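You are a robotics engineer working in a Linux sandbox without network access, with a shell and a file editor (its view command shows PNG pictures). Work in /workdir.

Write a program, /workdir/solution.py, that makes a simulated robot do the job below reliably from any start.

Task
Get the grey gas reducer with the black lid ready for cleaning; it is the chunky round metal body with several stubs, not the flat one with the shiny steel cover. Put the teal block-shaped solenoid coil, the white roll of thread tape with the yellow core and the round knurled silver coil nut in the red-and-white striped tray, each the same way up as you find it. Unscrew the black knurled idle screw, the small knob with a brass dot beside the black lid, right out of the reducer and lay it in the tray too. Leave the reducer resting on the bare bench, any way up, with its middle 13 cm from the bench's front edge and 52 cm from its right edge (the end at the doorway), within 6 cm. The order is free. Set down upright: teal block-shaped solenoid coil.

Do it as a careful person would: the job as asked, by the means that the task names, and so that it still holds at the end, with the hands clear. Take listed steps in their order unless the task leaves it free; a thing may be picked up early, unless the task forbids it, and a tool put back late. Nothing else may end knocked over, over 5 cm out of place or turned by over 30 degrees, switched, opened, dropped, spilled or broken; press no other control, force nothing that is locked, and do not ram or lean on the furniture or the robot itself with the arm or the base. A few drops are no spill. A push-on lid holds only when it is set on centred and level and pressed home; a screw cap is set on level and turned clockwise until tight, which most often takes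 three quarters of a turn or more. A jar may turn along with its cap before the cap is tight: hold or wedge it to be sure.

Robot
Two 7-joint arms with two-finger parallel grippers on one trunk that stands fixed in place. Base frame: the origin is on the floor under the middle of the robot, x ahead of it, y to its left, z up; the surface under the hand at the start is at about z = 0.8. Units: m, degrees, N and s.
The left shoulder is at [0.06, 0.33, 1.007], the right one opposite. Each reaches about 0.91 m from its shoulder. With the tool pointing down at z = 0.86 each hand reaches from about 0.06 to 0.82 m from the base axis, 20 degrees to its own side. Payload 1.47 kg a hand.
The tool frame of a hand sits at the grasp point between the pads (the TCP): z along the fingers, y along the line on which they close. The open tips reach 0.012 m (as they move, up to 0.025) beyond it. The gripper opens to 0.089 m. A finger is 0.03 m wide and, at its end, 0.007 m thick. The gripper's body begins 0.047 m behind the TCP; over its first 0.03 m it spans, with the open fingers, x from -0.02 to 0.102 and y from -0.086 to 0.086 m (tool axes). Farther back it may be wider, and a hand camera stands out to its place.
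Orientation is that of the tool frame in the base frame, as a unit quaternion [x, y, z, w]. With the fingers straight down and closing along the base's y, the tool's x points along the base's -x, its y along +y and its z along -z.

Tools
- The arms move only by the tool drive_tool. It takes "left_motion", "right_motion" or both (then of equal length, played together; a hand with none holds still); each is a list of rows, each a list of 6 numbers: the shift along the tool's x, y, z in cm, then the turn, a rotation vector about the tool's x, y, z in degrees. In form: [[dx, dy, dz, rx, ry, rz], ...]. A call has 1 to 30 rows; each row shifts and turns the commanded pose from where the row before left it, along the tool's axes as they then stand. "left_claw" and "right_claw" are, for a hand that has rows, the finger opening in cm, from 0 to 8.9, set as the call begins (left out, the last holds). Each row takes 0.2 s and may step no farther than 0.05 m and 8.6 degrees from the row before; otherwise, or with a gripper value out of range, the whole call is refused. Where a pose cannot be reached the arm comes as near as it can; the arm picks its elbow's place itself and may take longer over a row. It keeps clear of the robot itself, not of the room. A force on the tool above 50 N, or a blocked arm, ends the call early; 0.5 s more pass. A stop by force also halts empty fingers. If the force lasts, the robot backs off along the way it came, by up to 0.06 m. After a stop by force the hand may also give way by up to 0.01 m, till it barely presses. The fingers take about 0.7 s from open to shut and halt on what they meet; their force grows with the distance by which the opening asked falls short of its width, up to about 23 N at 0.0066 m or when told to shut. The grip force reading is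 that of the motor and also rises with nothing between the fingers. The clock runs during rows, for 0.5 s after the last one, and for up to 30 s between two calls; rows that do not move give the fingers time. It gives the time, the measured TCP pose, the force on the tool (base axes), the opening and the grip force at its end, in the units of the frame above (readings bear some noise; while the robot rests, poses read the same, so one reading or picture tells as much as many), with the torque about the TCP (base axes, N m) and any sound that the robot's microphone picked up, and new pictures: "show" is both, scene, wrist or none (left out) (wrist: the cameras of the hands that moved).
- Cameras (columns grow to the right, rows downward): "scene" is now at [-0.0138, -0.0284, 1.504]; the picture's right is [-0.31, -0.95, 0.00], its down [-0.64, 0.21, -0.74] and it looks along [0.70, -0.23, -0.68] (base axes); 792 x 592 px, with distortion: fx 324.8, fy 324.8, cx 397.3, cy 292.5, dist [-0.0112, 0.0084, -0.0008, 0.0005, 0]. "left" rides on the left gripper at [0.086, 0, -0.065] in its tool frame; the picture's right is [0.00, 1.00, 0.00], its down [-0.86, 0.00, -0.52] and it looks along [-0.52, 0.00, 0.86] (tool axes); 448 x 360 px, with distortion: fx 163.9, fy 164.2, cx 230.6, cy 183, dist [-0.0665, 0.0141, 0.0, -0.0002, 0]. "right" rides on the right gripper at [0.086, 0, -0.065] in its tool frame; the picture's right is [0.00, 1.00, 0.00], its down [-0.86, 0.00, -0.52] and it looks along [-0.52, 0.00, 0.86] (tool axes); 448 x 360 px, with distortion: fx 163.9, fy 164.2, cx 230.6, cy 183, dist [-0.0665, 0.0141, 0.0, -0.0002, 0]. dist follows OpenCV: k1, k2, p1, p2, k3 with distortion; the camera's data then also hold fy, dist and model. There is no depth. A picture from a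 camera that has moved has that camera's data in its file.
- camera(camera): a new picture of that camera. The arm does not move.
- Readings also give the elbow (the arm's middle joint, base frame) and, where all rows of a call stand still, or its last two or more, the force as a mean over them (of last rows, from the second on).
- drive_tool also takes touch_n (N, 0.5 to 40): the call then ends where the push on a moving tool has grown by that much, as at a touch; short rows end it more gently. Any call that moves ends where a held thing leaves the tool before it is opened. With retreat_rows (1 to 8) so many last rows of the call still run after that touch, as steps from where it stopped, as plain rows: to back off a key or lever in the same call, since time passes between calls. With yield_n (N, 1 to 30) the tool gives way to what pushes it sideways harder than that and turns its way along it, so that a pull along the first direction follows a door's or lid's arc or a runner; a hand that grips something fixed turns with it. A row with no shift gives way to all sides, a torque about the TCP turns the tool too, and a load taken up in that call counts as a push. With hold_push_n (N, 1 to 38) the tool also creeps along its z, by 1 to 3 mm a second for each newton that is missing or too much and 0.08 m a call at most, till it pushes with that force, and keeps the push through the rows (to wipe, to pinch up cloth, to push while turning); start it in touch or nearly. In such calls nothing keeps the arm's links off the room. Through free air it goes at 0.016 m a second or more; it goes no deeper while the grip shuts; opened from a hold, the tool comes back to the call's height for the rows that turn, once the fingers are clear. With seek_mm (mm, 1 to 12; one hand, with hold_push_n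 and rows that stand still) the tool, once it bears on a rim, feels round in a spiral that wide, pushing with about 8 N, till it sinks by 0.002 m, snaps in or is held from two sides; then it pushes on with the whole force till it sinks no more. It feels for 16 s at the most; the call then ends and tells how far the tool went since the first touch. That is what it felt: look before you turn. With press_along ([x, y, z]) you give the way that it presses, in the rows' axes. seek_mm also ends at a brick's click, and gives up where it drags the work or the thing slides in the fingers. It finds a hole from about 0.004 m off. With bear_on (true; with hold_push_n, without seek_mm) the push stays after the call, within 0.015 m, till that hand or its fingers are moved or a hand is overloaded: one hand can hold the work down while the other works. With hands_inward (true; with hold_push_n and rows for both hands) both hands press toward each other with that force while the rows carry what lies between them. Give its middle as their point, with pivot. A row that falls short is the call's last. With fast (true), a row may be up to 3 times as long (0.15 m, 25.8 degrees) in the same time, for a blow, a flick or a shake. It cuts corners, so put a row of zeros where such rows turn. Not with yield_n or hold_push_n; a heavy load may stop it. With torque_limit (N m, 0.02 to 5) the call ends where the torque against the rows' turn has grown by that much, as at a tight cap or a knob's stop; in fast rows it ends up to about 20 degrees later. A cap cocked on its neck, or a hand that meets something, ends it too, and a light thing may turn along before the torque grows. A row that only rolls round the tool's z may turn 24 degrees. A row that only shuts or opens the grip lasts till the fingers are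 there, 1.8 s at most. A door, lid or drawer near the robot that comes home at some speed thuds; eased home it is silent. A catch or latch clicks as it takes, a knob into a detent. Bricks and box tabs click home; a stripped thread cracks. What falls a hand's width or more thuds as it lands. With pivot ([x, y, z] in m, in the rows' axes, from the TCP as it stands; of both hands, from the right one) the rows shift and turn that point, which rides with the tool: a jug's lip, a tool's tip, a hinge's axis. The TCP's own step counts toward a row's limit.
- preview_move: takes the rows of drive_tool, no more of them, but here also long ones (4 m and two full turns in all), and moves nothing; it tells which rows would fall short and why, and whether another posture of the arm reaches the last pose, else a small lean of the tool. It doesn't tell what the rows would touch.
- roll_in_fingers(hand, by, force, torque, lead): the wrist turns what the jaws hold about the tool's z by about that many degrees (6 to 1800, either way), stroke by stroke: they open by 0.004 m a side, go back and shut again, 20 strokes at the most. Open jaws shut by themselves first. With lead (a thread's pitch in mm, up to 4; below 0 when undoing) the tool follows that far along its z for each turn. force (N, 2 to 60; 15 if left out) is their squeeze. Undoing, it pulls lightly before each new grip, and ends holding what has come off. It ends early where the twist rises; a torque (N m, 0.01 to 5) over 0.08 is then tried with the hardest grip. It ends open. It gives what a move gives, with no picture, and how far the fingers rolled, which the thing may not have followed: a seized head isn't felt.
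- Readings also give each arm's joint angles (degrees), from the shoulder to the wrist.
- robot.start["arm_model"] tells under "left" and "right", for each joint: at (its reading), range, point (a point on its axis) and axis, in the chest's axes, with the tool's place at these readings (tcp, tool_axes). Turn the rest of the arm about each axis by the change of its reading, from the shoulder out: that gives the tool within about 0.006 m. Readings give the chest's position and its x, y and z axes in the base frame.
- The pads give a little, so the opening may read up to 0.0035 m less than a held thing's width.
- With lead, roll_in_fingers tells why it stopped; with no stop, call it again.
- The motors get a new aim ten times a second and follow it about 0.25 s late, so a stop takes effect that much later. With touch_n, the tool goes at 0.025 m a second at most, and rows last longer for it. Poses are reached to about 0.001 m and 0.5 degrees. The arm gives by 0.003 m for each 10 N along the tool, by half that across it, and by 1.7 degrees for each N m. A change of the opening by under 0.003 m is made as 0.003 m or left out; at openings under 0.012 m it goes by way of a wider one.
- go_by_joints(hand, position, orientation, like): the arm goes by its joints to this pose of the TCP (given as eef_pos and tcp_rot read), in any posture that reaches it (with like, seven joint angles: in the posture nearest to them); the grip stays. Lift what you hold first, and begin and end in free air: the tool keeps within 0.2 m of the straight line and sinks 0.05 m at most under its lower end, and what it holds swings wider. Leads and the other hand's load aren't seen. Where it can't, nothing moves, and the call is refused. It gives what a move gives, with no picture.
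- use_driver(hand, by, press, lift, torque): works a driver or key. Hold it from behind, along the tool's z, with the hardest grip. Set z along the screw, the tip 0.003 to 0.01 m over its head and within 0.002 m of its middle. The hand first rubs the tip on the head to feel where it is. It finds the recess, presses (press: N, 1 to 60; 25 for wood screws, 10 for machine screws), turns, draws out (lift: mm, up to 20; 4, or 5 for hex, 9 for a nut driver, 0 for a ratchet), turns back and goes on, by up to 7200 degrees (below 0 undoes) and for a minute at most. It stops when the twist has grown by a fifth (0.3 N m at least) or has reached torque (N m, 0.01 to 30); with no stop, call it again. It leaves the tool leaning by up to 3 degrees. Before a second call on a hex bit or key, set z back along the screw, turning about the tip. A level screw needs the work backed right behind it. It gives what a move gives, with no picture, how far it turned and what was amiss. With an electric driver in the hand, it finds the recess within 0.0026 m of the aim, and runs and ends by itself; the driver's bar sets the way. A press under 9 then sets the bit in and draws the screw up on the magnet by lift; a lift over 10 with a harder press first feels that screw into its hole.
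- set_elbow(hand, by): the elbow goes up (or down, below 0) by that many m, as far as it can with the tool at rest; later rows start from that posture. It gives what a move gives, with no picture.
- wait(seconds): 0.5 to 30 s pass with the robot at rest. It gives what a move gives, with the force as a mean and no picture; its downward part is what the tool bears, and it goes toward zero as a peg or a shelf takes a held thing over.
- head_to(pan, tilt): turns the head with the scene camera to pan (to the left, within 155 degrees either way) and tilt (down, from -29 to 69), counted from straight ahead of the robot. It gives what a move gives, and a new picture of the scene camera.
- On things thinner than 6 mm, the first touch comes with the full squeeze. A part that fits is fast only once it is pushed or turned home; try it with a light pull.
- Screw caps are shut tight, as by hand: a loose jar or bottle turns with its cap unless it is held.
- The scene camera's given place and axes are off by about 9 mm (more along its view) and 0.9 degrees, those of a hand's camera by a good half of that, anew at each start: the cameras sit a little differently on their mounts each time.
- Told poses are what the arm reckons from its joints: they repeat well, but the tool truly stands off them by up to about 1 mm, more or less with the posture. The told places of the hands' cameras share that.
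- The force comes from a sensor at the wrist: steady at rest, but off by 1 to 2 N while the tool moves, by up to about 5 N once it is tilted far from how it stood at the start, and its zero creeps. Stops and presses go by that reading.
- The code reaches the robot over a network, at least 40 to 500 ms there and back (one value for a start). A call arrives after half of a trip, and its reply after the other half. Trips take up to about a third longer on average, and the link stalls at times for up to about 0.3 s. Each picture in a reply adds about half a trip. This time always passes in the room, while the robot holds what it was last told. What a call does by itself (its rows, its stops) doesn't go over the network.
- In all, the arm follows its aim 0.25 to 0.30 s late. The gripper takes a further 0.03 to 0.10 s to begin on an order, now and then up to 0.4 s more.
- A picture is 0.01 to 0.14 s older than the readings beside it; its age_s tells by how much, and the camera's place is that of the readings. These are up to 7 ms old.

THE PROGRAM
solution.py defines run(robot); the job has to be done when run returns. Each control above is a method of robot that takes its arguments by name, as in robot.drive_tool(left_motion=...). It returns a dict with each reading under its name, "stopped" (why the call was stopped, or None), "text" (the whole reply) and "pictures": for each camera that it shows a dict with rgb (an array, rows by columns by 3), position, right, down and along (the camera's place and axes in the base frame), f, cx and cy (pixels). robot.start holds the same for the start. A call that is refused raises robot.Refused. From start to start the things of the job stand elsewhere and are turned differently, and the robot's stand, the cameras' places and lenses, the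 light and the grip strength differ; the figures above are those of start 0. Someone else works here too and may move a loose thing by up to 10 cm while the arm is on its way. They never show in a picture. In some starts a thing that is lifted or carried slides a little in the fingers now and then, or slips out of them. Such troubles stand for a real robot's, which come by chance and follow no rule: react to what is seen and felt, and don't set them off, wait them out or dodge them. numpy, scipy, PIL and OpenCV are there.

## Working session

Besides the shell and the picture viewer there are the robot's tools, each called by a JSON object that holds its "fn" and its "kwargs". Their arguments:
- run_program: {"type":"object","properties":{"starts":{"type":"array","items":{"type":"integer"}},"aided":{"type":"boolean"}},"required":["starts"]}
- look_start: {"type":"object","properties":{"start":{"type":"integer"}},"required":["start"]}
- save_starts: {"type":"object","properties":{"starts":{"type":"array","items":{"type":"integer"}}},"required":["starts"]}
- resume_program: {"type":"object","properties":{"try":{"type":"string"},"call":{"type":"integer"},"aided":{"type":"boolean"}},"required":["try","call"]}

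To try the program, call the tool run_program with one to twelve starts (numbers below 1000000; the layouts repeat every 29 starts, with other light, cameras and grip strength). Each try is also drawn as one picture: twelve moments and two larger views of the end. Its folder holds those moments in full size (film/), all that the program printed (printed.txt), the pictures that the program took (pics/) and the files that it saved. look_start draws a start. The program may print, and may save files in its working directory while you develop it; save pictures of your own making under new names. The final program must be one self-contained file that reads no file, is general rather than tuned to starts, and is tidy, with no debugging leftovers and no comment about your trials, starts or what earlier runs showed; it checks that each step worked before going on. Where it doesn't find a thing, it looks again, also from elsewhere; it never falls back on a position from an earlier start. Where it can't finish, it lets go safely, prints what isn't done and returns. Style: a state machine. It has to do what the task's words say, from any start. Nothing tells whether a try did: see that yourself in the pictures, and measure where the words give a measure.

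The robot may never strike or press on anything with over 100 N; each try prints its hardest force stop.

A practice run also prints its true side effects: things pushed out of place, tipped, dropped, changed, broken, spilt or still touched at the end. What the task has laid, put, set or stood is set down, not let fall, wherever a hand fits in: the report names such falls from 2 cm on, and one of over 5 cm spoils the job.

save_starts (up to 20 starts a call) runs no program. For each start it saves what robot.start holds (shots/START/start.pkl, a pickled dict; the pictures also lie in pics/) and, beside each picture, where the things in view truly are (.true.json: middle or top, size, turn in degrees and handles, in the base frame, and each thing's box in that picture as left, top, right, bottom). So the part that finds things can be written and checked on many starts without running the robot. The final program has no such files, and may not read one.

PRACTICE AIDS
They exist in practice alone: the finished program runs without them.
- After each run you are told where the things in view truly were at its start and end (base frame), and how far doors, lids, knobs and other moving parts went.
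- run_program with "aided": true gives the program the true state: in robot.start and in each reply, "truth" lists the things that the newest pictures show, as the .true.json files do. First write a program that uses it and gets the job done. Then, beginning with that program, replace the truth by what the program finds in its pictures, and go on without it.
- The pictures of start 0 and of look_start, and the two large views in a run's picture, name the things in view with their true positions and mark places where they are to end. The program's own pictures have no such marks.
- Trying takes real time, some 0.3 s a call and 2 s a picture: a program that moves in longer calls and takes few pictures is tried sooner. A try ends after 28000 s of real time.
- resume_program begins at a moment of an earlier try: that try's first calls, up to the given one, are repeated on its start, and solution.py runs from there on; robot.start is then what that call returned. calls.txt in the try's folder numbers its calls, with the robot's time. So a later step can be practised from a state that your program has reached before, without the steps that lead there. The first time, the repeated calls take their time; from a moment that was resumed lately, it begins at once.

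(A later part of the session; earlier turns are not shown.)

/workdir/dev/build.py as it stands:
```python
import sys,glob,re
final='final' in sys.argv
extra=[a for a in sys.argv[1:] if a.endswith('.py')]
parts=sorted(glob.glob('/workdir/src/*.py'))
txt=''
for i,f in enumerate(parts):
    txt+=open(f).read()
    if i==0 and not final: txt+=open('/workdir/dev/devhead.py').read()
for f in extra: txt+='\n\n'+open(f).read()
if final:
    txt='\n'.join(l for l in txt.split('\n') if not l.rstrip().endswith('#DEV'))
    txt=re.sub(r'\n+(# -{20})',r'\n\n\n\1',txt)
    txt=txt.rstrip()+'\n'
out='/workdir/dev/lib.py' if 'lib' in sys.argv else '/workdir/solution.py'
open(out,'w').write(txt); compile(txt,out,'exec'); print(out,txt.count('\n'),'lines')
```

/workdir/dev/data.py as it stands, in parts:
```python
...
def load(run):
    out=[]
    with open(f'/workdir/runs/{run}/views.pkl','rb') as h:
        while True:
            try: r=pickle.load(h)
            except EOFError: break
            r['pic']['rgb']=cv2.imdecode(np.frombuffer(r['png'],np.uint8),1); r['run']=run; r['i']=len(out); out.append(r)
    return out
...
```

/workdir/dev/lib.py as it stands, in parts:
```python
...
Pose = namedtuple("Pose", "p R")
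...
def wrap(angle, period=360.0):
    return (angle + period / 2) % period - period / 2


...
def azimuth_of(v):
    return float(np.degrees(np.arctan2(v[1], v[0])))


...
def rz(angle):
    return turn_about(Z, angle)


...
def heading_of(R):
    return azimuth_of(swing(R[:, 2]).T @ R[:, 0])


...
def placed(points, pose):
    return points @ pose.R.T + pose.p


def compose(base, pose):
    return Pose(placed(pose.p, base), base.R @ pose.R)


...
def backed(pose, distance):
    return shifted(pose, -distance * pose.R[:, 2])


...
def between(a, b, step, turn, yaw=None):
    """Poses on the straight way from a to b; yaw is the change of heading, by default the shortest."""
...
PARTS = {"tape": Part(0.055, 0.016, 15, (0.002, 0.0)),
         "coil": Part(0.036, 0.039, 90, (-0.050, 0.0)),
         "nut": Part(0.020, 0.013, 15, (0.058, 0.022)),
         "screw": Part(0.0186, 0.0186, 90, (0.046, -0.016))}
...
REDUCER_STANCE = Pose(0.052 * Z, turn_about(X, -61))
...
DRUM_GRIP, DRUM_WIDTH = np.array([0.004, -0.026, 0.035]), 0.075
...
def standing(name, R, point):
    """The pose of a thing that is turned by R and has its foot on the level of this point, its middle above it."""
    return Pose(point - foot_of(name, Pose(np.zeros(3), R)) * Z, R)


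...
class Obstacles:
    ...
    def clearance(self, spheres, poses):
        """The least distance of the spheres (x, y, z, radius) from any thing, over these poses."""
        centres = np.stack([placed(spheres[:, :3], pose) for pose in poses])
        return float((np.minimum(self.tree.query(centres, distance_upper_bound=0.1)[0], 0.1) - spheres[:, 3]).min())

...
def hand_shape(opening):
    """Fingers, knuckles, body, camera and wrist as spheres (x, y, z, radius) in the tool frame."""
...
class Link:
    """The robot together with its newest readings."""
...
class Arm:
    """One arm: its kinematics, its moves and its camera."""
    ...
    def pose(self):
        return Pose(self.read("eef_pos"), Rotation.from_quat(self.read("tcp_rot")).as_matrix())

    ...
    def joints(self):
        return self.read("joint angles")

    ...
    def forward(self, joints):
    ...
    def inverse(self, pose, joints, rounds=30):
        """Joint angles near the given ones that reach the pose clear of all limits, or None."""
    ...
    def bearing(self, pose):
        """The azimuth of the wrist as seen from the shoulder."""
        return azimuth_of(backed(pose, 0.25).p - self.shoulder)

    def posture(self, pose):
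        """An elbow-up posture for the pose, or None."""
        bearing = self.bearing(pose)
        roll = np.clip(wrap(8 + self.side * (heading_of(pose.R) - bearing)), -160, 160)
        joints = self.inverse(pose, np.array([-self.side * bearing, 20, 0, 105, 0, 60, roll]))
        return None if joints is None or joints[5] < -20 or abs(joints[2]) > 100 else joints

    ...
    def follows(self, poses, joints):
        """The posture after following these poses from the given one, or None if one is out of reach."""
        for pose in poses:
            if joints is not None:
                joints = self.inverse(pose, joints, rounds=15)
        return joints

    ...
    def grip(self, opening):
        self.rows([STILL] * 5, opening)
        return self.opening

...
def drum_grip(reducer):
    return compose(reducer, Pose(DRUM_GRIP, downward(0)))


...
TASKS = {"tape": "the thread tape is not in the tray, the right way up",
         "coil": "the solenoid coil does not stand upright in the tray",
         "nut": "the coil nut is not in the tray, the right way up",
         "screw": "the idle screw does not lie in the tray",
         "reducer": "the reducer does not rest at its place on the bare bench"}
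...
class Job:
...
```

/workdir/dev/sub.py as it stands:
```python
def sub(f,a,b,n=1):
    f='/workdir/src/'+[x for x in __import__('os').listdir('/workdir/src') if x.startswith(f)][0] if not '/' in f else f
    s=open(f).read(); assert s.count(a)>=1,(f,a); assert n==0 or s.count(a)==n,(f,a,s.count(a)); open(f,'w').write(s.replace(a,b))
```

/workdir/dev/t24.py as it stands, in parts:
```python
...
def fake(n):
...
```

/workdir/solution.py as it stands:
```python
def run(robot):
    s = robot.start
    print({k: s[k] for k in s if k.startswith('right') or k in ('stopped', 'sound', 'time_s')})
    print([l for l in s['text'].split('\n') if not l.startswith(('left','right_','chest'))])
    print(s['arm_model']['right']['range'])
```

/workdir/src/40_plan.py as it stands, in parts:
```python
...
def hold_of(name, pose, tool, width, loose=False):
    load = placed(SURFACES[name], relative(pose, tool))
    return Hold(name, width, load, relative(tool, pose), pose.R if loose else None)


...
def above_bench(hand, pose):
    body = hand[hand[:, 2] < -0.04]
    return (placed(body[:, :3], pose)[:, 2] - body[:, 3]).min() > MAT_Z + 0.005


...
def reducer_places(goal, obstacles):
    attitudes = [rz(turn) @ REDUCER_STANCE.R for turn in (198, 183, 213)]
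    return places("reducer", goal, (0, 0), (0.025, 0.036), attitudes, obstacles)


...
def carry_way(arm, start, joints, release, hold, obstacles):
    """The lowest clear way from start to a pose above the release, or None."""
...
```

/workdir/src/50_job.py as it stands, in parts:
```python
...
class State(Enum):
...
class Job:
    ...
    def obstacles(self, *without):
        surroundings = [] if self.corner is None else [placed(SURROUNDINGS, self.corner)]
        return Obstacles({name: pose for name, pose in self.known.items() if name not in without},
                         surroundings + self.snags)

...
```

{"fn": "resume_program", "kwargs": {"try": "028_start107", "call": 334, "aided": true}}

```text
start 107: the program ran to its end; ended at 651 s after 0 calls; force stops 0; side effects: none; picture: runs/032_start107/film.png
truly, at the start (base frame, m): teal solenoid coil middle [0.595, -0.002, 0.825], turned -125.0 degrees; striped card tray top [0.41, -0.07, 0.802], turned -90.0 degrees; thread tape spool middle [0.579, 0.087, 0.813], turned 108.0 degrees; knurled coil nut middle [0.655, -0.06, 0.811], turned -90.0 degrees; black-lidded gas reducer middle [0.733, 0.082, 0.857], turned 168.0 degrees; bench front strip top [0.41, 0.28, 0.8], turned -90.0 degrees; striped card tray middle [0.41, -0.07, 0.81], turned -90.0 degrees; hex key middle [0.575, -0.131, 0.807], turned -88.0 degrees; green screwdriver middle [0.612, -0.216, 0.817], turned -107.0 degrees; black knurled idle screw middle [0.657, 0.069, 0.912], turned 168.0 degrees
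truly, at the end (base frame, m): teal solenoid coil middle [0.413, -0.115, 0.824], turned -180.0 degrees; striped card tray top [0.41, -0.07, 0.802], turned -90.0 degrees; thread tape spool middle [0.412, -0.068, 0.812], turned 121.0 degrees; knurled coil nut middle [0.399, -0.012, 0.81], turned -90.0 degrees; black-lidded gas reducer middle [0.609, 0.092, 0.857], turned 145.0 degrees; bench front strip top [0.41, 0.28, 0.8], turned -90.0 degrees; black knurled idle screw middle [0.431, -0.016, 0.813], turned 1.0 degrees; hex key middle [0.575, -0.131, 0.807], turned -88.0 degrees; striped card tray middle [0.41, -0.07, 0.81], turned -90.0 degrees; green screwdriver middle [0.612, -0.216, 0.817], turned -107.0 degrees; 19 mm spanner middle [0.705, -0.188, 0.809], turned -87.0 degrees; cotton waste wad middle [0.622, 0.758, 0.82]; crumpled clear wrapper middle [0.896, 0.091, 0.803], its own corners [[0.858, 0.13, 0.8], [0.88, 0.04, 0.802], [0.933, 0.054, 0.8], [0.911, 0.144, 0.8]], 99% lying open; black hose elbow middle [0.885, 0.189, 0.811], turned -90.0 degrees; blue jar lid middle [0.755, -0.312, 0.813], turned -90.0 degrees; floral cloth middle [0.718, 0.428, 0.804], its own corners [[0.534, 0.634, 0.801], [0.549, 0.22, 0.801], [0.893, 0.22, 0.801], [0.877, 0.644, 0.801]], 84% lying open
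truly, parts that move: pliers jaw turns from 0 (shut) to 32 (open) degrees: 0 at the start, 0 to 0 on the way, 0 at the end
{'stopped': None, 'time_s': 650.8, 'right_eef_pos': [0.5403, 0.0266, 0.9665], 'right_tcp_rot': [0.286, 0.89, 0.352, 0.034], 'right_force': [1.2, 0.2, -0.8], 'right_mean force': [1.22, 0.28, -0.74], 'right_torque': [0.03, 0.15, 0.06], 'right_opening': 0.0888, 'right_grip_force': 0.1, 'right_joint angles': [-38.5, 25.0, 74.9, 124.3, 2.6, 14.5, -119.3], 'right_elbow': [0.198, -0.375, 1.2669], "right joints allow a turn about the tool's z of": [330.0, -100.0]}
['time_s: 650.8', "right joints allow a turn about the tool's z of: [330.0, -100.0]", 'head pan, tilt: [-11.0, 50.8]']
[[-175.0, 175.0], [-116.0, 118.0], [-175.0, 175.0], [-3.0, 181.0], [-175.0, 175.0], [-95.0, 178.0], [-175.0, 175.0]]
```

{"fn": "resume_program", "kwargs": {"try": "028_start107", "call": 335, "aided": true}}

```text
start 107: the program ran to its end; ended at 653 s after 0 calls; force stops 0; side effects: none; picture: runs/033_start107/film.png
truly, at the start (base frame, m): teal solenoid coil middle [0.595, -0.002, 0.825], turned -125.0 degrees; striped card tray top [0.41, -0.07, 0.802], turned -90.0 degrees; thread tape spool middle [0.579, 0.087, 0.813], turned 108.0 degrees; knurled coil nut middle [0.655, -0.06, 0.811], turned -90.0 degrees; black-lidded gas reducer middle [0.733, 0.082, 0.857], turned 168.0 degrees; bench front strip top [0.41, 0.28, 0.8], turned -90.0 degrees; striped card tray middle [0.41, -0.07, 0.81], turned -90.0 degrees; hex key middle [0.575, -0.131, 0.807], turned -88.0 degrees; green screwdriver middle [0.612, -0.216, 0.817], turned -107.0 degrees; black knurled idle screw middle [0.657, 0.069, 0.912], turned 168.0 degrees
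truly, at the end (base frame, m): teal solenoid coil middle [0.413, -0.115, 0.824], turned -180.0 degrees; striped card tray top [0.41, -0.07, 0.802], turned -90.0 degrees; thread tape spool middle [0.412, -0.068, 0.812], turned 121.0 degrees; knurled coil nut middle [0.399, -0.012, 0.81], turned -90.0 degrees; black-lidded gas reducer middle [0.609, 0.092, 0.857], turned 145.0 degrees; bench front strip top [0.41, 0.28, 0.8], turned -90.0 degrees; black knurled idle screw middle [0.431, -0.016, 0.813], turned 1.0 degrees; hex key middle [0.575, -0.131, 0.807], turned -88.0 degrees; striped card tray middle [0.41, -0.07, 0.81], turned -90.0 degrees; green screwdriver middle [0.612, -0.216, 0.817], turned -107.0 degrees; 19 mm spanner middle [0.705, -0.188, 0.809], turned -87.0 degrees; cotton waste wad middle [0.622, 0.758, 0.82]; blue jar lid middle [0.755, -0.312, 0.813], turned -90.0 degrees; floral cloth middle [0.718, 0.428, 0.804], its own corners [[0.534, 0.634, 0.801], [0.549, 0.22, 0.801], [0.893, 0.22, 0.801], [0.877, 0.644, 0.801]], 84% lying open
{'stopped': None, 'time_s': 652.5, 'right_eef_pos': [0.5153, -0.0277, 1.0334], 'right_tcp_rot': [0.287, 0.89, 0.353, 0.038], 'right_force': [1.1, 0.5, -0.5], 'right_torque': [-0.02, 0.15, 0.04], 'right_opening': 0.0888, 'right_grip_force': 0.1, 'right_joint angles': [-75.4, 24.6, 108.3, 129.0, 3.3, 24.7, -119.6], 'right_elbow': [0.1352, -0.4211, 1.28], "right joints allow a turn about the tool's z of": [320.0, -100.0]}
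['time_s: 652.5', "right joints allow a turn about the tool's z of: [320.0, -100.0]", 'head pan, tilt: [-11.0, 50.8]']
[[-175.0, 175.0], [-116.0, 118.0], [-175.0, 175.0], [-3.0, 181.0], [-175.0, 175.0], [-95.0, 178.0], [-175.0, 175.0]]
```

```bash
cd /workdir && python3 dev/build.py lib && sed -n 1,25p dev/t30.py && cat > dev/t31.py <<'E'
import sys,pickle
sys.path.insert(0,'/workdir/dev')
from lib import *
class Rb: pass
rb=Rb(); rb.start=pickle.load(open('/workdir/shots/0/start.pkl','rb'))
link=Link(rb); arm=Arm(link,'right')
for x,y in ((0.78,0.03),(0.73,0.08),(0.68,0.03),(0.61,0.09),(0.58,0.0),(0.55,0.1),(0.48,0.12),(0.45,0.05),(0.41,0.17),(0.36,0.12)):
    row=[]
    for yaw in range(110,260,10):
        red=Pose(np.array([x,y,0.857]),rz(yaw)@REDUCER_STANCE.R)
        g=drum_grip(red)
        j=arm.posture(backed(g,0.10)); k=arm.posture(g)
        row.append('%4s'%('-' if j is None else round(j[5]))+('!' if k is None else ' '))
    print((x,y),''.join(row))
print('             ',''.join('%4d '%y for y in range(110,260,10)))
E
python3 dev/t31.py
```

```text
/workdir/dev/lib.py 1645 lines
from t24 import *
from multiprocessing import Pool
LOG=[]; lib.log=lambda *a:LOG.append(str(a))
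def sc(a):
    n,k,yaw,y=a; j=fake(n); att=[turn_about(X,90),turn_about(X,-90),turn_about(Y,-90),turn_about(Y,69)][k]
    j.known['tape']=standing('tape',np.eye(3),j.known['tray'].p+0.002*Z)
    j.known['coil']=standing('coil',rz(yaw)@att,j.corner.p+[0.15,y,0]); LOG.clear(); g=j.choose_grasp('coil')
    return 'X' if g is None else ('l' if 'loose' in LOG[0] else 'b' if 'bench' in LOG[0] else 't') if g.arm.side<0 else ('L' if 'loose' in LOG[0] else 'B' if 'bench' in LOG[0] else 'T')
if __name__=='__main__':
  with Pool(2) as P:
    for n in (1,18):
      for y in (0.48,0.10):
        print(n,y,*[''.join(P.map(sc,[(n,k,yaw,y) for yaw in range(0,360,30)])) for k in range(4)])
(0.78, 0.03)    -    -!   -   -7    9   25   44   71!   -!   -!   -!   -!   -!   -!   -!
(0.73, 0.08)    -    -!   -! -17   -1   15   32   52    -!   -!   -!   -!   -!   -!   -!
(0.68, 0.03)   12!   -!   -!   -!  -4   13   29   47   67    -    -!   -!   -!   -!   -!
(0.61, 0.09)   21!  13!   -!   -! -17!   0   16   32   50   81    -    -!   -!   -!   -!
(0.58, 0.0)   20    -!   -!   -! -11    6   22   38   74   84   97    -    -!   -!   -!
(0.55, 0.1)   29   18!   -!   -!   -!  -8    8   25   41   75   87    -    -!   -!   -!
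(0.48, 0.12)   37   25   15!   -!   -! -19!  -1   15   31   47   80   91  107    -    -!
(0.45, 0.05)   37   21    -!   -!   -! -12!   5   21   35   75   83   92  103  119    - 
(0.41, 0.17)   46   35   23    -!   -!   -! -16!   2   18   34   50   82   93    -    - 
(0.36, 0.12)   52   40   25    -    -!   -! -16!   2   18   32   74   81   90  100  114 
               110  120  130  140  150  160  170  180  190  200  210  220  230  240  250 
```

```bash
cd /workdir && cat > dev/t32.py <<'E'
from t31 import *
print()
def alt(arm,pose,seed):
    b=arm.bearing(pose)
    roll=np.clip(wrap(8+arm.side*(heading_of(pose.R)-b)),-160,160)
    s=np.array(seed,float); s[0]+=-arm.side*b
    # roll chosen so that the tool's x is nearest
    best=min(range(-160,161,20),key=lambda r:gap(arm.forward(np.append(s[:6],r))[0],pose)[1])
    return arm.inverse(pose,np.append(s[:6],best))
for seed in ([-55,70,75,105,0,40],[-55,80,85,105,-70,40],[-55,80,85,105,70,40],[0,20,0,105,0,-30]):
  print(seed)
  for x,y in ((0.73,0.08),(0.61,0.09),(0.48,0.12),(0.41,0.17)):
    row=[]
    for yaw in (130,145,160):
        red=Pose(np.array([x,y,0.857]),rz(yaw)@REDUCER_STANCE.R)
        g=drum_grip(red)
        j=alt(arm,backed(g,0.10),seed)
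        row.append('%-38s'%('-' if j is None else ' '.join('%d'%v for v in j)+('' if arm.follows(between(backed(g,.1),g,0.02,5),j) is not None else '!')))
    print((x,y),''.join(row))
E
cd dev && python3 t32.py | tail -21
```

```text
[-55, 70, 75, 105, 0, 40]
(0.73, 0.08) -10 35 48 119 11 -26 -127             -31 49 65 115 3 -9 -145               -35 60 71 102 -3 14 -155              
(0.61, 0.09) -16 25 61 140 21 -38 -125             -40 41 77 138 9 -23 -143              -48 53 79 129 0 0 -154                
(0.48, 0.12) -5 16 70 151 38 -49 -119              -39 26 86 156 9 -38 -124              -53 46 90 151 4 -18 -148              
(0.41, 0.17) -29 -28 98 154 18 -30 -66             -18 17 82 156 21 -44 -116             -41 39 92 155 11 -31 -141             
[-55, 80, 85, 105, -70, 40]
(0.73, 0.08) -37 65 78 107 -127 24 -21             -40 74 78 103 -95 15 -70              -40 91 90 96 -67 32 -116              
(0.61, 0.09) -47 60 88 130 -136 36 -5              -51 70 83 124 -121 19 -38             -52 82 85 121 -81 21 -95              
(0.48, 0.12) -50 45 100 146 -133 43 15             -55 65 93 144 -135 30 -14             -56 71 85 137 -112 14 -55             
(0.41, 0.17) -39 32 105 146 -124 47 26             -46 54 98 147 -137 37 4               -49 69 89 141 -129 22 -30             
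[-55, 80, 85, 105, 70, 40]
(0.73, 0.08) -1 30 35 95 170 0 80                  -28 65 85 92 99 -25 107               -22 42 52 98 48 22 168                
(0.61, 0.09) 34 8 3 121 170 10 98                  -35 29 73 117 142 2 93                -42 35 76 122 69 11 152               
(0.48, 0.12) -                                     -63 15 107 136 170 10 82              -52 36 96 131 127 0 100               
(0.41, 0.17) -                                     -                                     -50 24 100 134 154 6 85               
[0, 20, 0, 105, 0, -30]
(0.73, 0.08) 11 28 13 118 -24 -27 -81              -12 43 31 91 -102 -23 -29             2 62 12 46 -125 -53 -1!               
(0.61, 0.09) 30 14 4 141 -6 -36 -87                0 20 18 130 -54 -35 -67               -12 35 26 104 -102 -38 -37            
(0.48, 0.12) 65 5 -6 154 25 -42 -99                28 5 6 154 -26 -42 -80                2 14 16 139 -69 -44 -63               
(0.41, 0.17) 90 8 -11 148 50 -43 -108              56 2 0 158 1 -42 -90                  21 8 11 150 -48 -43 -72               
```

```bash
cd /workdir && python3 - <<'E'
import sys
sys.path.insert(0,'dev')
from sub import sub
sub('05','np.array([0.004, -0.026, 0.035]), 0.075','np.array([0.004, -0.026, 0.025]), 0.075')
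sub('50','arm.grip(DRUM_WIDTH - 0.009)','arm.grip(DRUM_WIDTH - 0.025)')
E
grep -n "posture(" src/*.py; sed -n '/def grip_reducer/,/def carry/p' src/50_job.py; cat > dev/t33.py <<'E'
from t24 import *
lib.log=lambda *a:None
for n in (1,18,5,9):
    j=fake(n)
    tray=j.known['tray']
    for nm in ('tape','coil','nut'):
        j.known[nm]=standing(nm,np.eye(3),placed(np.append(PARTS[nm].slot,0.002),tray))
    red=j.known.pop('reducer'); g=drum_grip(red); hold=hold_of('reducer',red,g,0.075); obs=j.obstacles()
    T=reducer_places(j.goal,obs); arm=j.right
    hand=hand_shape(0.082)
    for t,c in T[:3]:
        rel=compose(t,hold.tool)
        print(n,round(azimuth_of(t.R[:,0])),round(c,4),round(obs.clearance(hand,[rel]),4),round(wrap(heading_of(rel.R)-arm.bearing(rel))),above_bench(hand,rel),arm.posture(rel).round() if arm.posture(rel) is not None else None, carry_way(arm,g,arm.posture(g),rel,hold,obs) is not None)
E
python3 dev/build.py lib; cd dev; python3 t33.py
```

```text
src/10_arm.py:134:    def posture(self, pose):
src/10_arm.py:199:        return next((near for near in drawn if self.posture(near) is not None), pose)
src/10_arm.py:203:        here, joints = self.pose, self.posture(goal)
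src/10_arm.py:235:            if self.posture(goal) is None:
src/10_arm.py:243:        joints = self.posture(goal)
src/40_plan.py:139:    end = arm.posture(release)
src/40_plan.py:186:        joints = grasp.arm.follows([grasp.pose], grasp.arm.posture(backed(grasp.pose, HOVER)))
src/50_job.py:129:            if arm.posture(pose) is not None:
src/50_job.py:162:                         and arm.posture(pose) is not None), None)
    def grip_reducer(self):
        arm = self.use(self.right)
        views = self.look_at_reducer()
        if not self.see("reducer", *views):
            return State.CHOOSE
        self.travel(backed(drum_grip(self.known["reducer"]), 0.10), WIDE_OPEN)
        views.append(self.look())
        if not (self.see("reducer", views[-1]) and self.see("reducer", *views)):
            return State.CHOOSE
        grip = drum_grip(self.known["reducer"])
        arm.go(backed(grip, 0.075), step=0.02)
        self.doubtful.add("reducer")
        arm.feel(grip, 4.0)
        log('   short', (gap(arm.pose, grip)[0] * 1000).round(1), gap(arm.pose, grip)[1].round(1), arm.force, arm.joints)  #DEV
        if gap(arm.pose, grip)[0] > 0.005:
            raise Setback("the fingers did not get round the reducer")
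        width = arm.grip(DRUM_WIDTH - 0.025)
        log('   width', width, arm.force)  #DEV
        if abs(width - DRUM_WIDTH) > 0.007:
            raise Setback("the fingers did not close on the reducer")
        return self.take(hold_of("reducer", self.known["reducer"], arm.pose, width))

    def carry(self):
/workdir/dev/lib.py 1645 lines
1 -162 -0.005 0.042 167 True [ -22.   68.   73.  110.   -5.   25. -170.] True
1 -177 -0.005 0.0392 149 True [ -21.   61.   73.  121.    8.    2. -170.] True
1 -147 -0.005 0.0502 -177 True [ -18.   79.   79.   94.  -18.   49. -170.] True
18 -162 -0.005 0.042 166 True [ -36.   63.   79.  136.   -4.   12. -170.] True
18 -177 -0.005 0.0392 147 True [ -34.   58.   81.  145.    9.  -11. -170.] True
18 -147 -0.005 0.0502 -178 True [ -33.   72.   80.  123.  -15.   35. -170.] True
5 -162 -0.005 0.042 174 True [ -45.   67.   80.  132.  -10.   23. -170.] True
5 -177 -0.005 0.0392 157 True [ -45.   60.   81.  143.    2.    1. -170.] True
5 -147 -0.005 0.0502 -171 True [ 12.  25.  16. 114.  60.  69. 137.] True
9 -162 -0.005 0.042 166 True [ -36.   63.   79.  136.   -4.   12. -170.] True
9 -177 -0.005 0.0392 147 True [ -34.   58.   81.  145.    9.  -11. -170.] True
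9 -147 -0.005 0.0502 -178 True [ -33.   72.   80.  123.  -15.   35. -170.] True
```

```bash
cd /workdir && python3 - <<'E'
import sys
sys.path.insert(0,'dev')
from sub import sub
sub('10','''    def posture(self, pose):
        """An elbow-up posture for the pose, or None."""
''','''    def posture(self, pose, needed=False):
        """An elbow-up posture for the pose, or None. The wrist bends upward only for a pose that is needed."""
''')
sub('10','''        return None if joints is None or joints[5] < -20 or abs(joints[2]) > 100 else joints
''','''        return None if joints is None or joints[5] < (-70 if needed else -20) or abs(joints[2]) > 100 else joints
''')
sub('10','here, joints = self.pose, self.posture(goal)','here, joints = self.pose, self.posture(goal, needed=True)')
sub('10','''            if self.posture(goal) is None:
                raise''','''            if self.posture(goal, needed=True) is None:
                raise''')
E
python3 dev/build.py lib; sed -i 's/arm.posture(backed(g,0.10)); k=arm.posture(g)/arm.posture(backed(g,0.10),True); k=None if j is None else arm.follows(between(backed(g,.1),g,.02,5),j)/' dev/t31.py; python3 dev/t31.py
cat > dev/e24.py <<'E'
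_init = Job.__init__
def _i(self, robot):
    _init(self, robot)
    self.screw_is_out = True
Job.__init__ = _i
E
python3 dev/build.py dev/e24.py
```

```text
/workdir/dev/lib.py 1645 lines
(0.78, 0.03)  -25  -26  -21   -7    9   25   43   70!   -!   -!   -!   -!   -!   -!   -!
(0.73, 0.08)  -27  -28  -26  -17   -1   15   32   51    -!   -!   -!   -!   -!   -!   -!
(0.68, 0.03)   12  -35  -35  -21   -4   12   28   46   66    -!   -!   -!   -!   -!   -!
(0.61, 0.09)   20   13  -37  -36  -18   -1   15   31   49   79    -!   -!   -!   -!   -!
(0.58, 0.0)   21  -43    -! -31  -12    5   21   37   73   83   96    -!   -!   -!   -!
(0.55, 0.1)   28   18  -40  -45  -27   -9    7   23   40   57   86    -!   -!   -!   -!
(0.48, 0.12)   36   25   16  -43  -41  -20   -3   14   29   46   78   90  105    -!   -!
(0.45, 0.05)   37   22  -46    -! -36  -14    3   19   34   74   82   91  101  116    -!
(0.41, 0.17)   45   34   23    -! -44  -37  -17    1   17   32   49   80   92  108    -!
(0.36, 0.12)   51   39   25  -45    -! -41  -18    0   16   31   73   80   89   99  111 
               110  120  130  140  150  160  170  180  190  200  210  220  230  240  250 
/workdir/solution.py 1652 lines
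```

{"fn": "resume_program", "kwargs": {"try": "028_start107", "call": 335, "aided": true}}

```text
start 107: the program ran to its end; ended at 861 s after 67 calls; force stops 0; side effects: none; picture: runs/034_start107/film.png
truly, at the start (base frame, m): teal solenoid coil middle [0.595, -0.002, 0.825], turned -125.0 degrees; striped card tray top [0.41, -0.07, 0.802], turned -90.0 degrees; thread tape spool middle [0.579, 0.087, 0.813], turned 108.0 degrees; knurled coil nut middle [0.655, -0.06, 0.811], turned -90.0 degrees; black-lidded gas reducer middle [0.733, 0.082, 0.857], turned 168.0 degrees; bench front strip top [0.41, 0.28, 0.8], turned -90.0 degrees; striped card tray middle [0.41, -0.07, 0.81], turned -90.0 degrees; hex key middle [0.575, -0.131, 0.807], turned -88.0 degrees; green screwdriver middle [0.612, -0.216, 0.817], turned -107.0 degrees; black knurled idle screw middle [0.657, 0.069, 0.912], turned 168.0 degrees
truly, at the end (base frame, m): teal solenoid coil middle [0.413, -0.115, 0.824], turned -180.0 degrees; striped card tray top [0.41, -0.07, 0.802], turned -90.0 degrees; thread tape spool middle [0.412, -0.068, 0.812], turned 121.0 degrees; knurled coil nut middle [0.399, -0.012, 0.81], turned -90.0 degrees; black-lidded gas reducer middle [0.413, 0.173, 0.852], turned -177.0 degrees; bench front strip top [0.41, 0.28, 0.8], turned -90.0 degrees; cotton waste wad middle [0.622, 0.758, 0.82]; floral cloth middle [0.718, 0.428, 0.804], its own corners [[0.534, 0.634, 0.801], [0.549, 0.22, 0.801], [0.893, 0.22, 0.801], [0.877, 0.644, 0.801]], 84% lying open
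Not done: the idle screw does not lie in the tray.
```

```bash
cd /workdir && grep -v 'CHOOSE' runs/034_start107/log.txt | sed 's/\(saw.*\) rival.*/\1/; s/  */ /g' | cut -c1-170 | head -70
```

```text
 652.5 SURVEY 
 653.5 unwind [ -75. 25. 108. 129. 3. 25. -120.]
 684.4 calib 721 1139 [-2.26 0.13 -4.84 0.59 0.35 -0.12]
 684.4 saw tray 8 views 0.66/439 err [ 2.7 0.2 -0.5] yaw 0.0 tilt 0/0
 684.4 saw reducer 8 views 0.70/389 err [ 0.5 2.2 -0.6] yaw 0.8 tilt 61/61
 684.4 saw tape 8 views 0.75/323 err [ 0.7 1.3 -2. ] yaw 0.0 tilt 4/0 
 684.4 saw coil 8 views 0.64/324 err [-0.3 -0.2 -1.1] yaw -1.4 tilt 3/0
 684.4 saw nut 8 views 0.55/196 BAD err [35.6 9.5 -6.2] yaw 0.0 tilt 0/0
 684.4 saw screw 8 views 0.47/182 BAD err [17.5 39.4 0.3] yaw 0.0 tilt 0/90
 684.4 corner [ 0.282 -0.346 0.8 ] 0.0 0.63 0.74
 684.4 APPROACH_PART screw
 684.4 POSTPONE screw
 684.4 GRIP_REDUCER reducer
 720.8 saw reducer 3 views 0.72/159 err [0.7 2. 0.1] yaw 0.8 tilt 61/61 
 723.4 saw reducer 1 views 0.72/49 err [1.4 1.5 0.1] yaw -0.0 tilt 61/61 
 723.4 saw reducer 4 views 0.75/208 err [0.8 1.9 0.1] yaw 0.6 tilt 61/61 
 731.1 short 0.6 0.2 [ 1.3 -0.1 -0.6] [ -14.2 52.6 60.9 117.3 13.8 -24.7 -151. ]
 733.3 width 0.0751 [ 1.05 -0.42 0.87]
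 733.3 CARRY reducer
 733.3 carry bench foot 0.820 heading -177 slot [243. 1. 52.]
 742.5 ~ reducer [0.609, 0.092, 0.857] 145.0 61 -> [0.427, 0.167, 0.872] 180.0 60
 743.6 ~ reducer [0.427, 0.167, 0.872] 180.0 60 -> [0.412, 0.172, 0.873] -178.0 61
 743.6 SET_DOWN reducer
 746.5 ~ reducer [0.412, 0.172, 0.873] -178.0 61 -> [0.413, 0.173, 0.852] -177.0 61
 746.5 down True [0.6 0.7 0.2] [ 1.2 -1.2 -8.8] 0.0747
 751.9 saw reducer 1 views 0.52/35 err [1.4 1.6 0.3] yaw -1.3 tilt 61/61 
 751.9 APPROACH_PART screw
 751.9 POSTPONE screw
 751.9 APPROACH_PART screw
 751.9 POSTPONE screw
 751.9 APPROACH_PART screw
 751.9 POSTPONE screw
 751.9 APPROACH_PART screw
 751.9 POSTPONE screw
 751.9 APPROACH_PART screw
 751.9 POSTPONE screw
 751.9 APPROACH_PART screw
 751.9 POSTPONE screw
 751.9 APPROACH_PART screw
 751.9 POSTPONE screw
 751.9 INSPECT screw
 782.3 unwind [-62. 7. 121. 126. -6. 32. -94.]
 802.8 saw reducer 3 views 0.71/157 err [-0.4 1.3 0.1] yaw 0.5 tilt 61/61 
 813.7 unwind [-106. 11. 137. 134. -0. 51. 114.]
 831.3 saw tray 4 views 0.64/258 err [ 3.1 0.5 -0.8] yaw 0.0 tilt 0/0 
 831.3 saw tape 4 views 0.71/168 err [ 0.5 1.2 -0.7] yaw 0.0 tilt 0/0 
 831.3 saw coil 4 views 0.61/204 err [ 0.4 0.1 -0.7] yaw -0.5 tilt 1/0 
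 831.3 missed nut 4 views rival 0.40/72 at [0.431 0. 0.809] truth [0.399, -0.012, 0.81]
 831.3 SEARCH screw
 853.9 saw nut 4 views 0.69/126 err [ 0.2 0.9 -1.4] yaw 0.0 tilt 0/0
 853.9 FINISH screw
```

```bash
cd /workdir && cat > dev/e25.py <<'E'
del TASKS['screw'], TASKS['nut']
Job.inspect = lambda self: (setattr(self, 'inspected', True), State.CHOOSE)[1]
E
python3 dev/build.py dev/e25.py
```

```text
/workdir/solution.py 1649 lines
```

{"fn": "run_program", "kwargs": {"starts": [100,107,30,31,33,34,36,26], "aided": true}}

```text
start 100: the program ran to its end; ended at 277 s after 119 calls; force stops 0; side effects: none; picture: runs/035_start100/film.png
truly, at the start (base frame, m): teal solenoid coil middle [0.645, -0.052, 0.825], turned -125.0 degrees; striped card tray top [0.46, -0.12, 0.802], turned -90.0 degrees; thread tape spool middle [0.625, 0.119, 0.813], turned -147.0 degrees; knurled coil nut middle [0.705, -0.11, 0.811], turned -90.0 degrees; black-lidded gas reducer middle [0.783, 0.032, 0.857], turned 168.0 degrees; bench front strip top [0.46, 0.23, 0.8], turned -90.0 degrees; striped card tray middle [0.46, -0.12, 0.81], turned -90.0 degrees; black knurled idle screw middle [0.707, 0.019, 0.912], turned 168.0 degrees; hex key middle [0.625, -0.181, 0.807], turned -88.0 degrees
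truly, at the end (base frame, m): teal solenoid coil middle [0.461, -0.17, 0.824], turned -89.0 degrees; striped card tray top [0.46, -0.12, 0.802], turned -90.0 degrees; thread tape spool middle [0.465, -0.119, 0.812], turned -113.0 degrees; knurled coil nut middle [0.705, -0.11, 0.811], turned -90.0 degrees; black-lidded gas reducer middle [0.47, 0.101, 0.852], turned 176.0 degrees; bench front strip top [0.46, 0.23, 0.8], turned -90.0 degrees; cotton waste wad middle [0.672, 0.708, 0.82]
truly, parts that move: pliers jaw turns from 0 (shut) to 32 (open) degrees: 0 at the start, 0 to 0 on the way, 0 at the end

start 107: the program ran to its end; ended at 169 s after 65 calls; force stops 0; side effects: none; picture: runs/035_start107/film.png
truly, at the start (base frame, m): teal solenoid coil middle [0.595, -0.002, 0.825], turned -125.0 degrees; striped card tray top [0.41, -0.07, 0.802], turned -90.0 degrees; thread tape spool middle [0.579, 0.087, 0.813], turned 108.0 degrees; knurled coil nut middle [0.655, -0.06, 0.811], turned -90.0 degrees; black-lidded gas reducer middle [0.733, 0.082, 0.857], turned 168.0 degrees; bench front strip top [0.41, 0.28, 0.8], turned -90.0 degrees; striped card tray middle [0.41, -0.07, 0.81], turned -90.0 degrees; hex key middle [0.575, -0.131, 0.807], turned -88.0 degrees; green screwdriver middle [0.612, -0.216, 0.817], turned -107.0 degrees; black knurled idle screw middle [0.657, 0.069, 0.912], turned 168.0 degrees
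truly, at the end (base frame, m): teal solenoid coil middle [0.412, -0.115, 0.824], turned 180.0 degrees; striped card tray top [0.41, -0.07, 0.802], turned -90.0 degrees; thread tape spool middle [0.411, -0.069, 0.812], turned 122.0 degrees; knurled coil nut middle [0.655, -0.06, 0.811], turned -90.0 degrees; black-lidded gas reducer middle [0.412, 0.171, 0.852], turned -177.0 degrees; bench front strip top [0.41, 0.28, 0.8], turned -90.0 degrees; cotton waste wad middle [0.622, 0.758, 0.82]; floral cloth middle [0.718, 0.428, 0.804], its own corners [[0.534, 0.634, 0.801], [0.549, 0.22, 0.801], [0.893, 0.22, 0.801], [0.877, 0.644, 0.801]], 84% lying open
truly, parts that move: pliers jaw turns from 0 (shut) to 32 (open) degrees: 0 at the start, 0 to 0 on the way, 0 at the end

start 30: the program ran to its end; ended at 176 s after 65 calls; force stops 0; side effects: none; picture: runs/035_start30/film.png
truly, at the start (base frame, m): teal solenoid coil middle [0.645, -0.002, 0.825], turned -125.0 degrees; striped card tray top [0.46, -0.07, 0.802], turned -90.0 degrees; thread tape spool middle [0.62, 0.134, 0.813], turned -114.0 degrees; knurled coil nut middle [0.705, -0.06, 0.811], turned -90.0 degrees; black-lidded gas reducer middle [0.783, 0.082, 0.857], turned 168.0 degrees; bench front strip top [0.46, 0.28, 0.8], turned -90.0 degrees; striped card tray middle [0.46, -0.07, 0.81], turned -90.0 degrees; black knurled idle screw middle [0.707, 0.069, 0.912], turned 168.0 degrees; hex key middle [0.625, -0.131, 0.807], turned -88.0 degrees
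truly, at the end (base frame, m): teal solenoid coil middle [0.462, -0.122, 0.824], turned 179.0 degrees; striped card tray top [0.46, -0.07, 0.802], turned -90.0 degrees; thread tape spool middle [0.463, -0.07, 0.812], turned 7.0 degrees; knurled coil nut middle [0.705, -0.06, 0.811], turned -90.0 degrees; black-lidded gas reducer middle [0.463, 0.172, 0.852], turned -177.0 degrees; bench front strip top [0.46, 0.28, 0.8], turned -90.0 degrees; cotton waste wad middle [0.672, 0.758, 0.82]
truly, parts that move: pliers jaw turns from 0 (shut) to 32 (open) degrees: 0 at the start, 0 to 0 on the way, 0 at the end

start 31: the program ran to its end; ended at 182 s after 65 calls; force stops 0; side effects: none; picture: runs/035_start31/film.png
truly, at the start (base frame, m): teal solenoid coil middle [0.595, -0.052, 0.825], turned -125.0 degrees; striped card tray top [0.41, -0.12, 0.802], turned -90.0 degrees; thread tape spool middle [0.572, 0.027, 0.813], turned 75.0 degrees; knurled coil nut middle [0.655, -0.11, 0.811], turned -90.0 degrees; black-lidded gas reducer middle [0.733, 0.032, 0.857], turned 168.0 degrees; bench front strip top [0.41, 0.23, 0.8], turned -90.0 degrees; black knurled idle screw middle [0.657, 0.019, 0.912], turned 168.0 degrees; striped card tray middle [0.41, -0.12, 0.81], turned -90.0 degrees; hex key middle [0.575, -0.181, 0.807], turned -88.0 degrees
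truly, at the end (base frame, m): teal solenoid coil middle [0.412, -0.166, 0.824], turned -180.0 degrees; striped card tray top [0.41, -0.12, 0.802], turned -90.0 degrees; thread tape spool middle [0.413, -0.118, 0.812], turned 91.0 degrees; knurled coil nut middle [0.655, -0.11, 0.811], turned -90.0 degrees; black-lidded gas reducer middle [0.408, 0.122, 0.852], turned -177.0 degrees; bench front strip top [0.41, 0.23, 0.8], turned -90.0 degrees; cotton waste wad middle [0.622, 0.708, 0.82]
truly, parts that move: pliers jaw turns from 0 (shut) to 32 (open) degrees: 0 at the start, 0 to 0 on the way, 0 at the end

start 33: the program ran to its end; ended at 167 s after 65 calls; force stops 0; side effects: none; picture: runs/035_start33/film.png
truly, at the start (base frame, m): teal solenoid coil middle [0.595, -0.052, 0.825], turned -125.0 degrees; striped card tray top [0.41, -0.12, 0.802], turned -90.0 degrees; thread tape spool middle [0.567, 0.086, 0.813], turned 172.0 degrees; knurled coil nut middle [0.655, -0.11, 0.811], turned -90.0 degrees; black-lidded gas reducer middle [0.733, 0.032, 0.857], turned 168.0 degrees; bench front strip top [0.41, 0.23, 0.8], turned -90.0 degrees; striped card tray middle [0.41, -0.12, 0.81], turned -90.0 degrees; black knurled idle screw middle [0.657, 0.019, 0.912], turned 168.0 degrees; hex key middle [0.575, -0.181, 0.807], turned -88.0 degrees; green screwdriver middle [0.612, -0.266, 0.817], turned -107.0 degrees
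truly, at the end (base frame, m): teal solenoid coil middle [0.412, -0.169, 0.824], turned 179.0 degrees; striped card tray top [0.41, -0.12, 0.802], turned -90.0 degrees; thread tape spool middle [0.413, -0.119, 0.812], turned -176.0 degrees; knurled coil nut middle [0.655, -0.11, 0.811], turned -90.0 degrees; black-lidded gas reducer middle [0.408, 0.121, 0.852], turned -177.0 degrees; bench front strip top [0.41, 0.23, 0.8], turned -90.0 degrees; cotton waste wad middle [0.622, 0.708, 0.82]
truly, parts that move: pliers jaw turns from 0 (shut) to 32 (open) degrees: 0 at the start, 0 to 0 on the way, 0 at the end

start 34: the program ran to its end; ended at 165 s after 65 calls; force stops 0; side effects: none; picture: runs/035_start34/film.png
truly, at the start (base frame, m): teal solenoid coil middle [0.595, -0.102, 0.825], turned -125.0 degrees; striped card tray top [0.41, -0.17, 0.802], turned -90.0 degrees; thread tape spool middle [0.571, 0.049, 0.813], turned -84.0 degrees; knurled coil nut middle [0.655, -0.16, 0.811], turned -90.0 degrees; black-lidded gas reducer middle [0.733, -0.018, 0.857], turned 168.0 degrees; bench front strip top [0.41, 0.18, 0.8], turned -90.0 degrees; striped card tray middle [0.41, -0.17, 0.81], turned -90.0 degrees; black knurled idle screw middle [0.657, -0.031, 0.912], turned 168.0 degrees; hex key middle [0.575, -0.231, 0.807], turned -88.0 degrees; green screwdriver middle [0.612, -0.316, 0.817], turned -107.0 degrees
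truly, at the end (base frame, m): teal solenoid coil middle [0.414, -0.219, 0.824], turned 179.0 degrees; striped card tray top [0.41, -0.17, 0.802], turned -90.0 degrees; thread tape spool middle [0.413, -0.169, 0.812], turned -54.0 degrees; knurled coil nut middle [0.655, -0.16, 0.811], turned -90.0 degrees; black-lidded gas reducer middle [0.412, 0.072, 0.852], turned -177.0 degrees; bench front strip top [0.41, 0.18, 0.8], turned -90.0 degrees; cotton waste wad middle [0.622, 0.658, 0.82]
truly, parts that move: pliers jaw turns from 0 (shut) to 32 (open) degrees: 0 at the start, 0 to 0 on the way, 0 at the end

start 36: the program ran to its end; ended at 156 s after 63 calls; force stops 0; side effects: none; picture: runs/035_start36/film.png
truly, at the start (base frame, m): teal solenoid coil middle [0.595, -0.052, 0.825], turned -125.0 degrees; striped card tray top [0.41, -0.12, 0.802], turned -90.0 degrees; thread tape spool middle [0.57, 0.122, 0.813], turned -63.0 degrees; knurled coil nut middle [0.655, -0.11, 0.811], turned -90.0 degrees; black-lidded gas reducer middle [0.733, 0.032, 0.857], turned 168.0 degrees; bench front strip top [0.41, 0.23, 0.8], turned -90.0 degrees; striped card tray middle [0.41, -0.12, 0.81], turned -90.0 degrees; hex key middle [0.575, -0.181, 0.807], turned -88.0 degrees; black knurled idle screw middle [0.657, 0.019, 0.912], turned 168.0 degrees; green screwdriver middle [0.612, -0.266, 0.817], turned -107.0 degrees
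truly, at the end (base frame, m): teal solenoid coil middle [0.412, -0.17, 0.824], turned 179.0 degrees; striped card tray top [0.41, -0.12, 0.802], turned -90.0 degrees; thread tape spool middle [0.411, -0.119, 0.812], turned -62.0 degrees; knurled coil nut middle [0.655, -0.11, 0.811], turned -90.0 degrees; black-lidded gas reducer middle [0.412, 0.123, 0.852], turned -177.0 degrees; bench front strip top [0.41, 0.23, 0.8], turned -90.0 degrees; cotton waste wad middle [0.622, 0.708, 0.82]
truly, parts that move: pliers jaw turns from 0 (shut) to 32 (open) degrees: 0 at the start, 0 to 0 on the way, 0 at the end

start 26: the program ran to its end; ended at 162 s after 65 calls; force stops 0; side effects: none; picture: runs/035_start26/film.png
truly, at the start (base frame, m): teal solenoid coil middle [0.645, -0.002, 0.825], turned -125.0 degrees; striped card tray top [0.46, -0.07, 0.802], turned -90.0 degrees; thread tape spool middle [0.626, 0.142, 0.813], turned 171.0 degrees; knurled coil nut middle [0.705, -0.06, 0.811], turned -90.0 degrees; black-lidded gas reducer middle [0.783, 0.082, 0.857], turned 168.0 degrees; bench front strip top [0.46, 0.28, 0.8], turned -90.0 degrees; striped card tray middle [0.46, -0.07, 0.81], turned -90.0 degrees; hex key middle [0.625, -0.131, 0.807], turned -88.0 degrees
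truly, at the end (base frame, m): teal solenoid coil middle [0.463, -0.119, 0.824], turned -180.0 degrees; striped card tray top [0.46, -0.07, 0.802], turned -90.0 degrees; thread tape spool middle [0.463, -0.069, 0.812], turned -53.0 degrees; knurled coil nut middle [0.705, -0.06, 0.811], turned -90.0 degrees; black-lidded gas reducer middle [0.462, 0.175, 0.852], turned -177.0 degrees; bench front strip top [0.46, 0.28, 0.8], turned -90.0 degrees; cotton waste wad middle [0.672, 0.758, 0.82]
truly, parts that move: pliers jaw turns from 0 (shut) to 32 (open) degrees: 0 at the start, 0 to 0 on the way, 0 at the end
```

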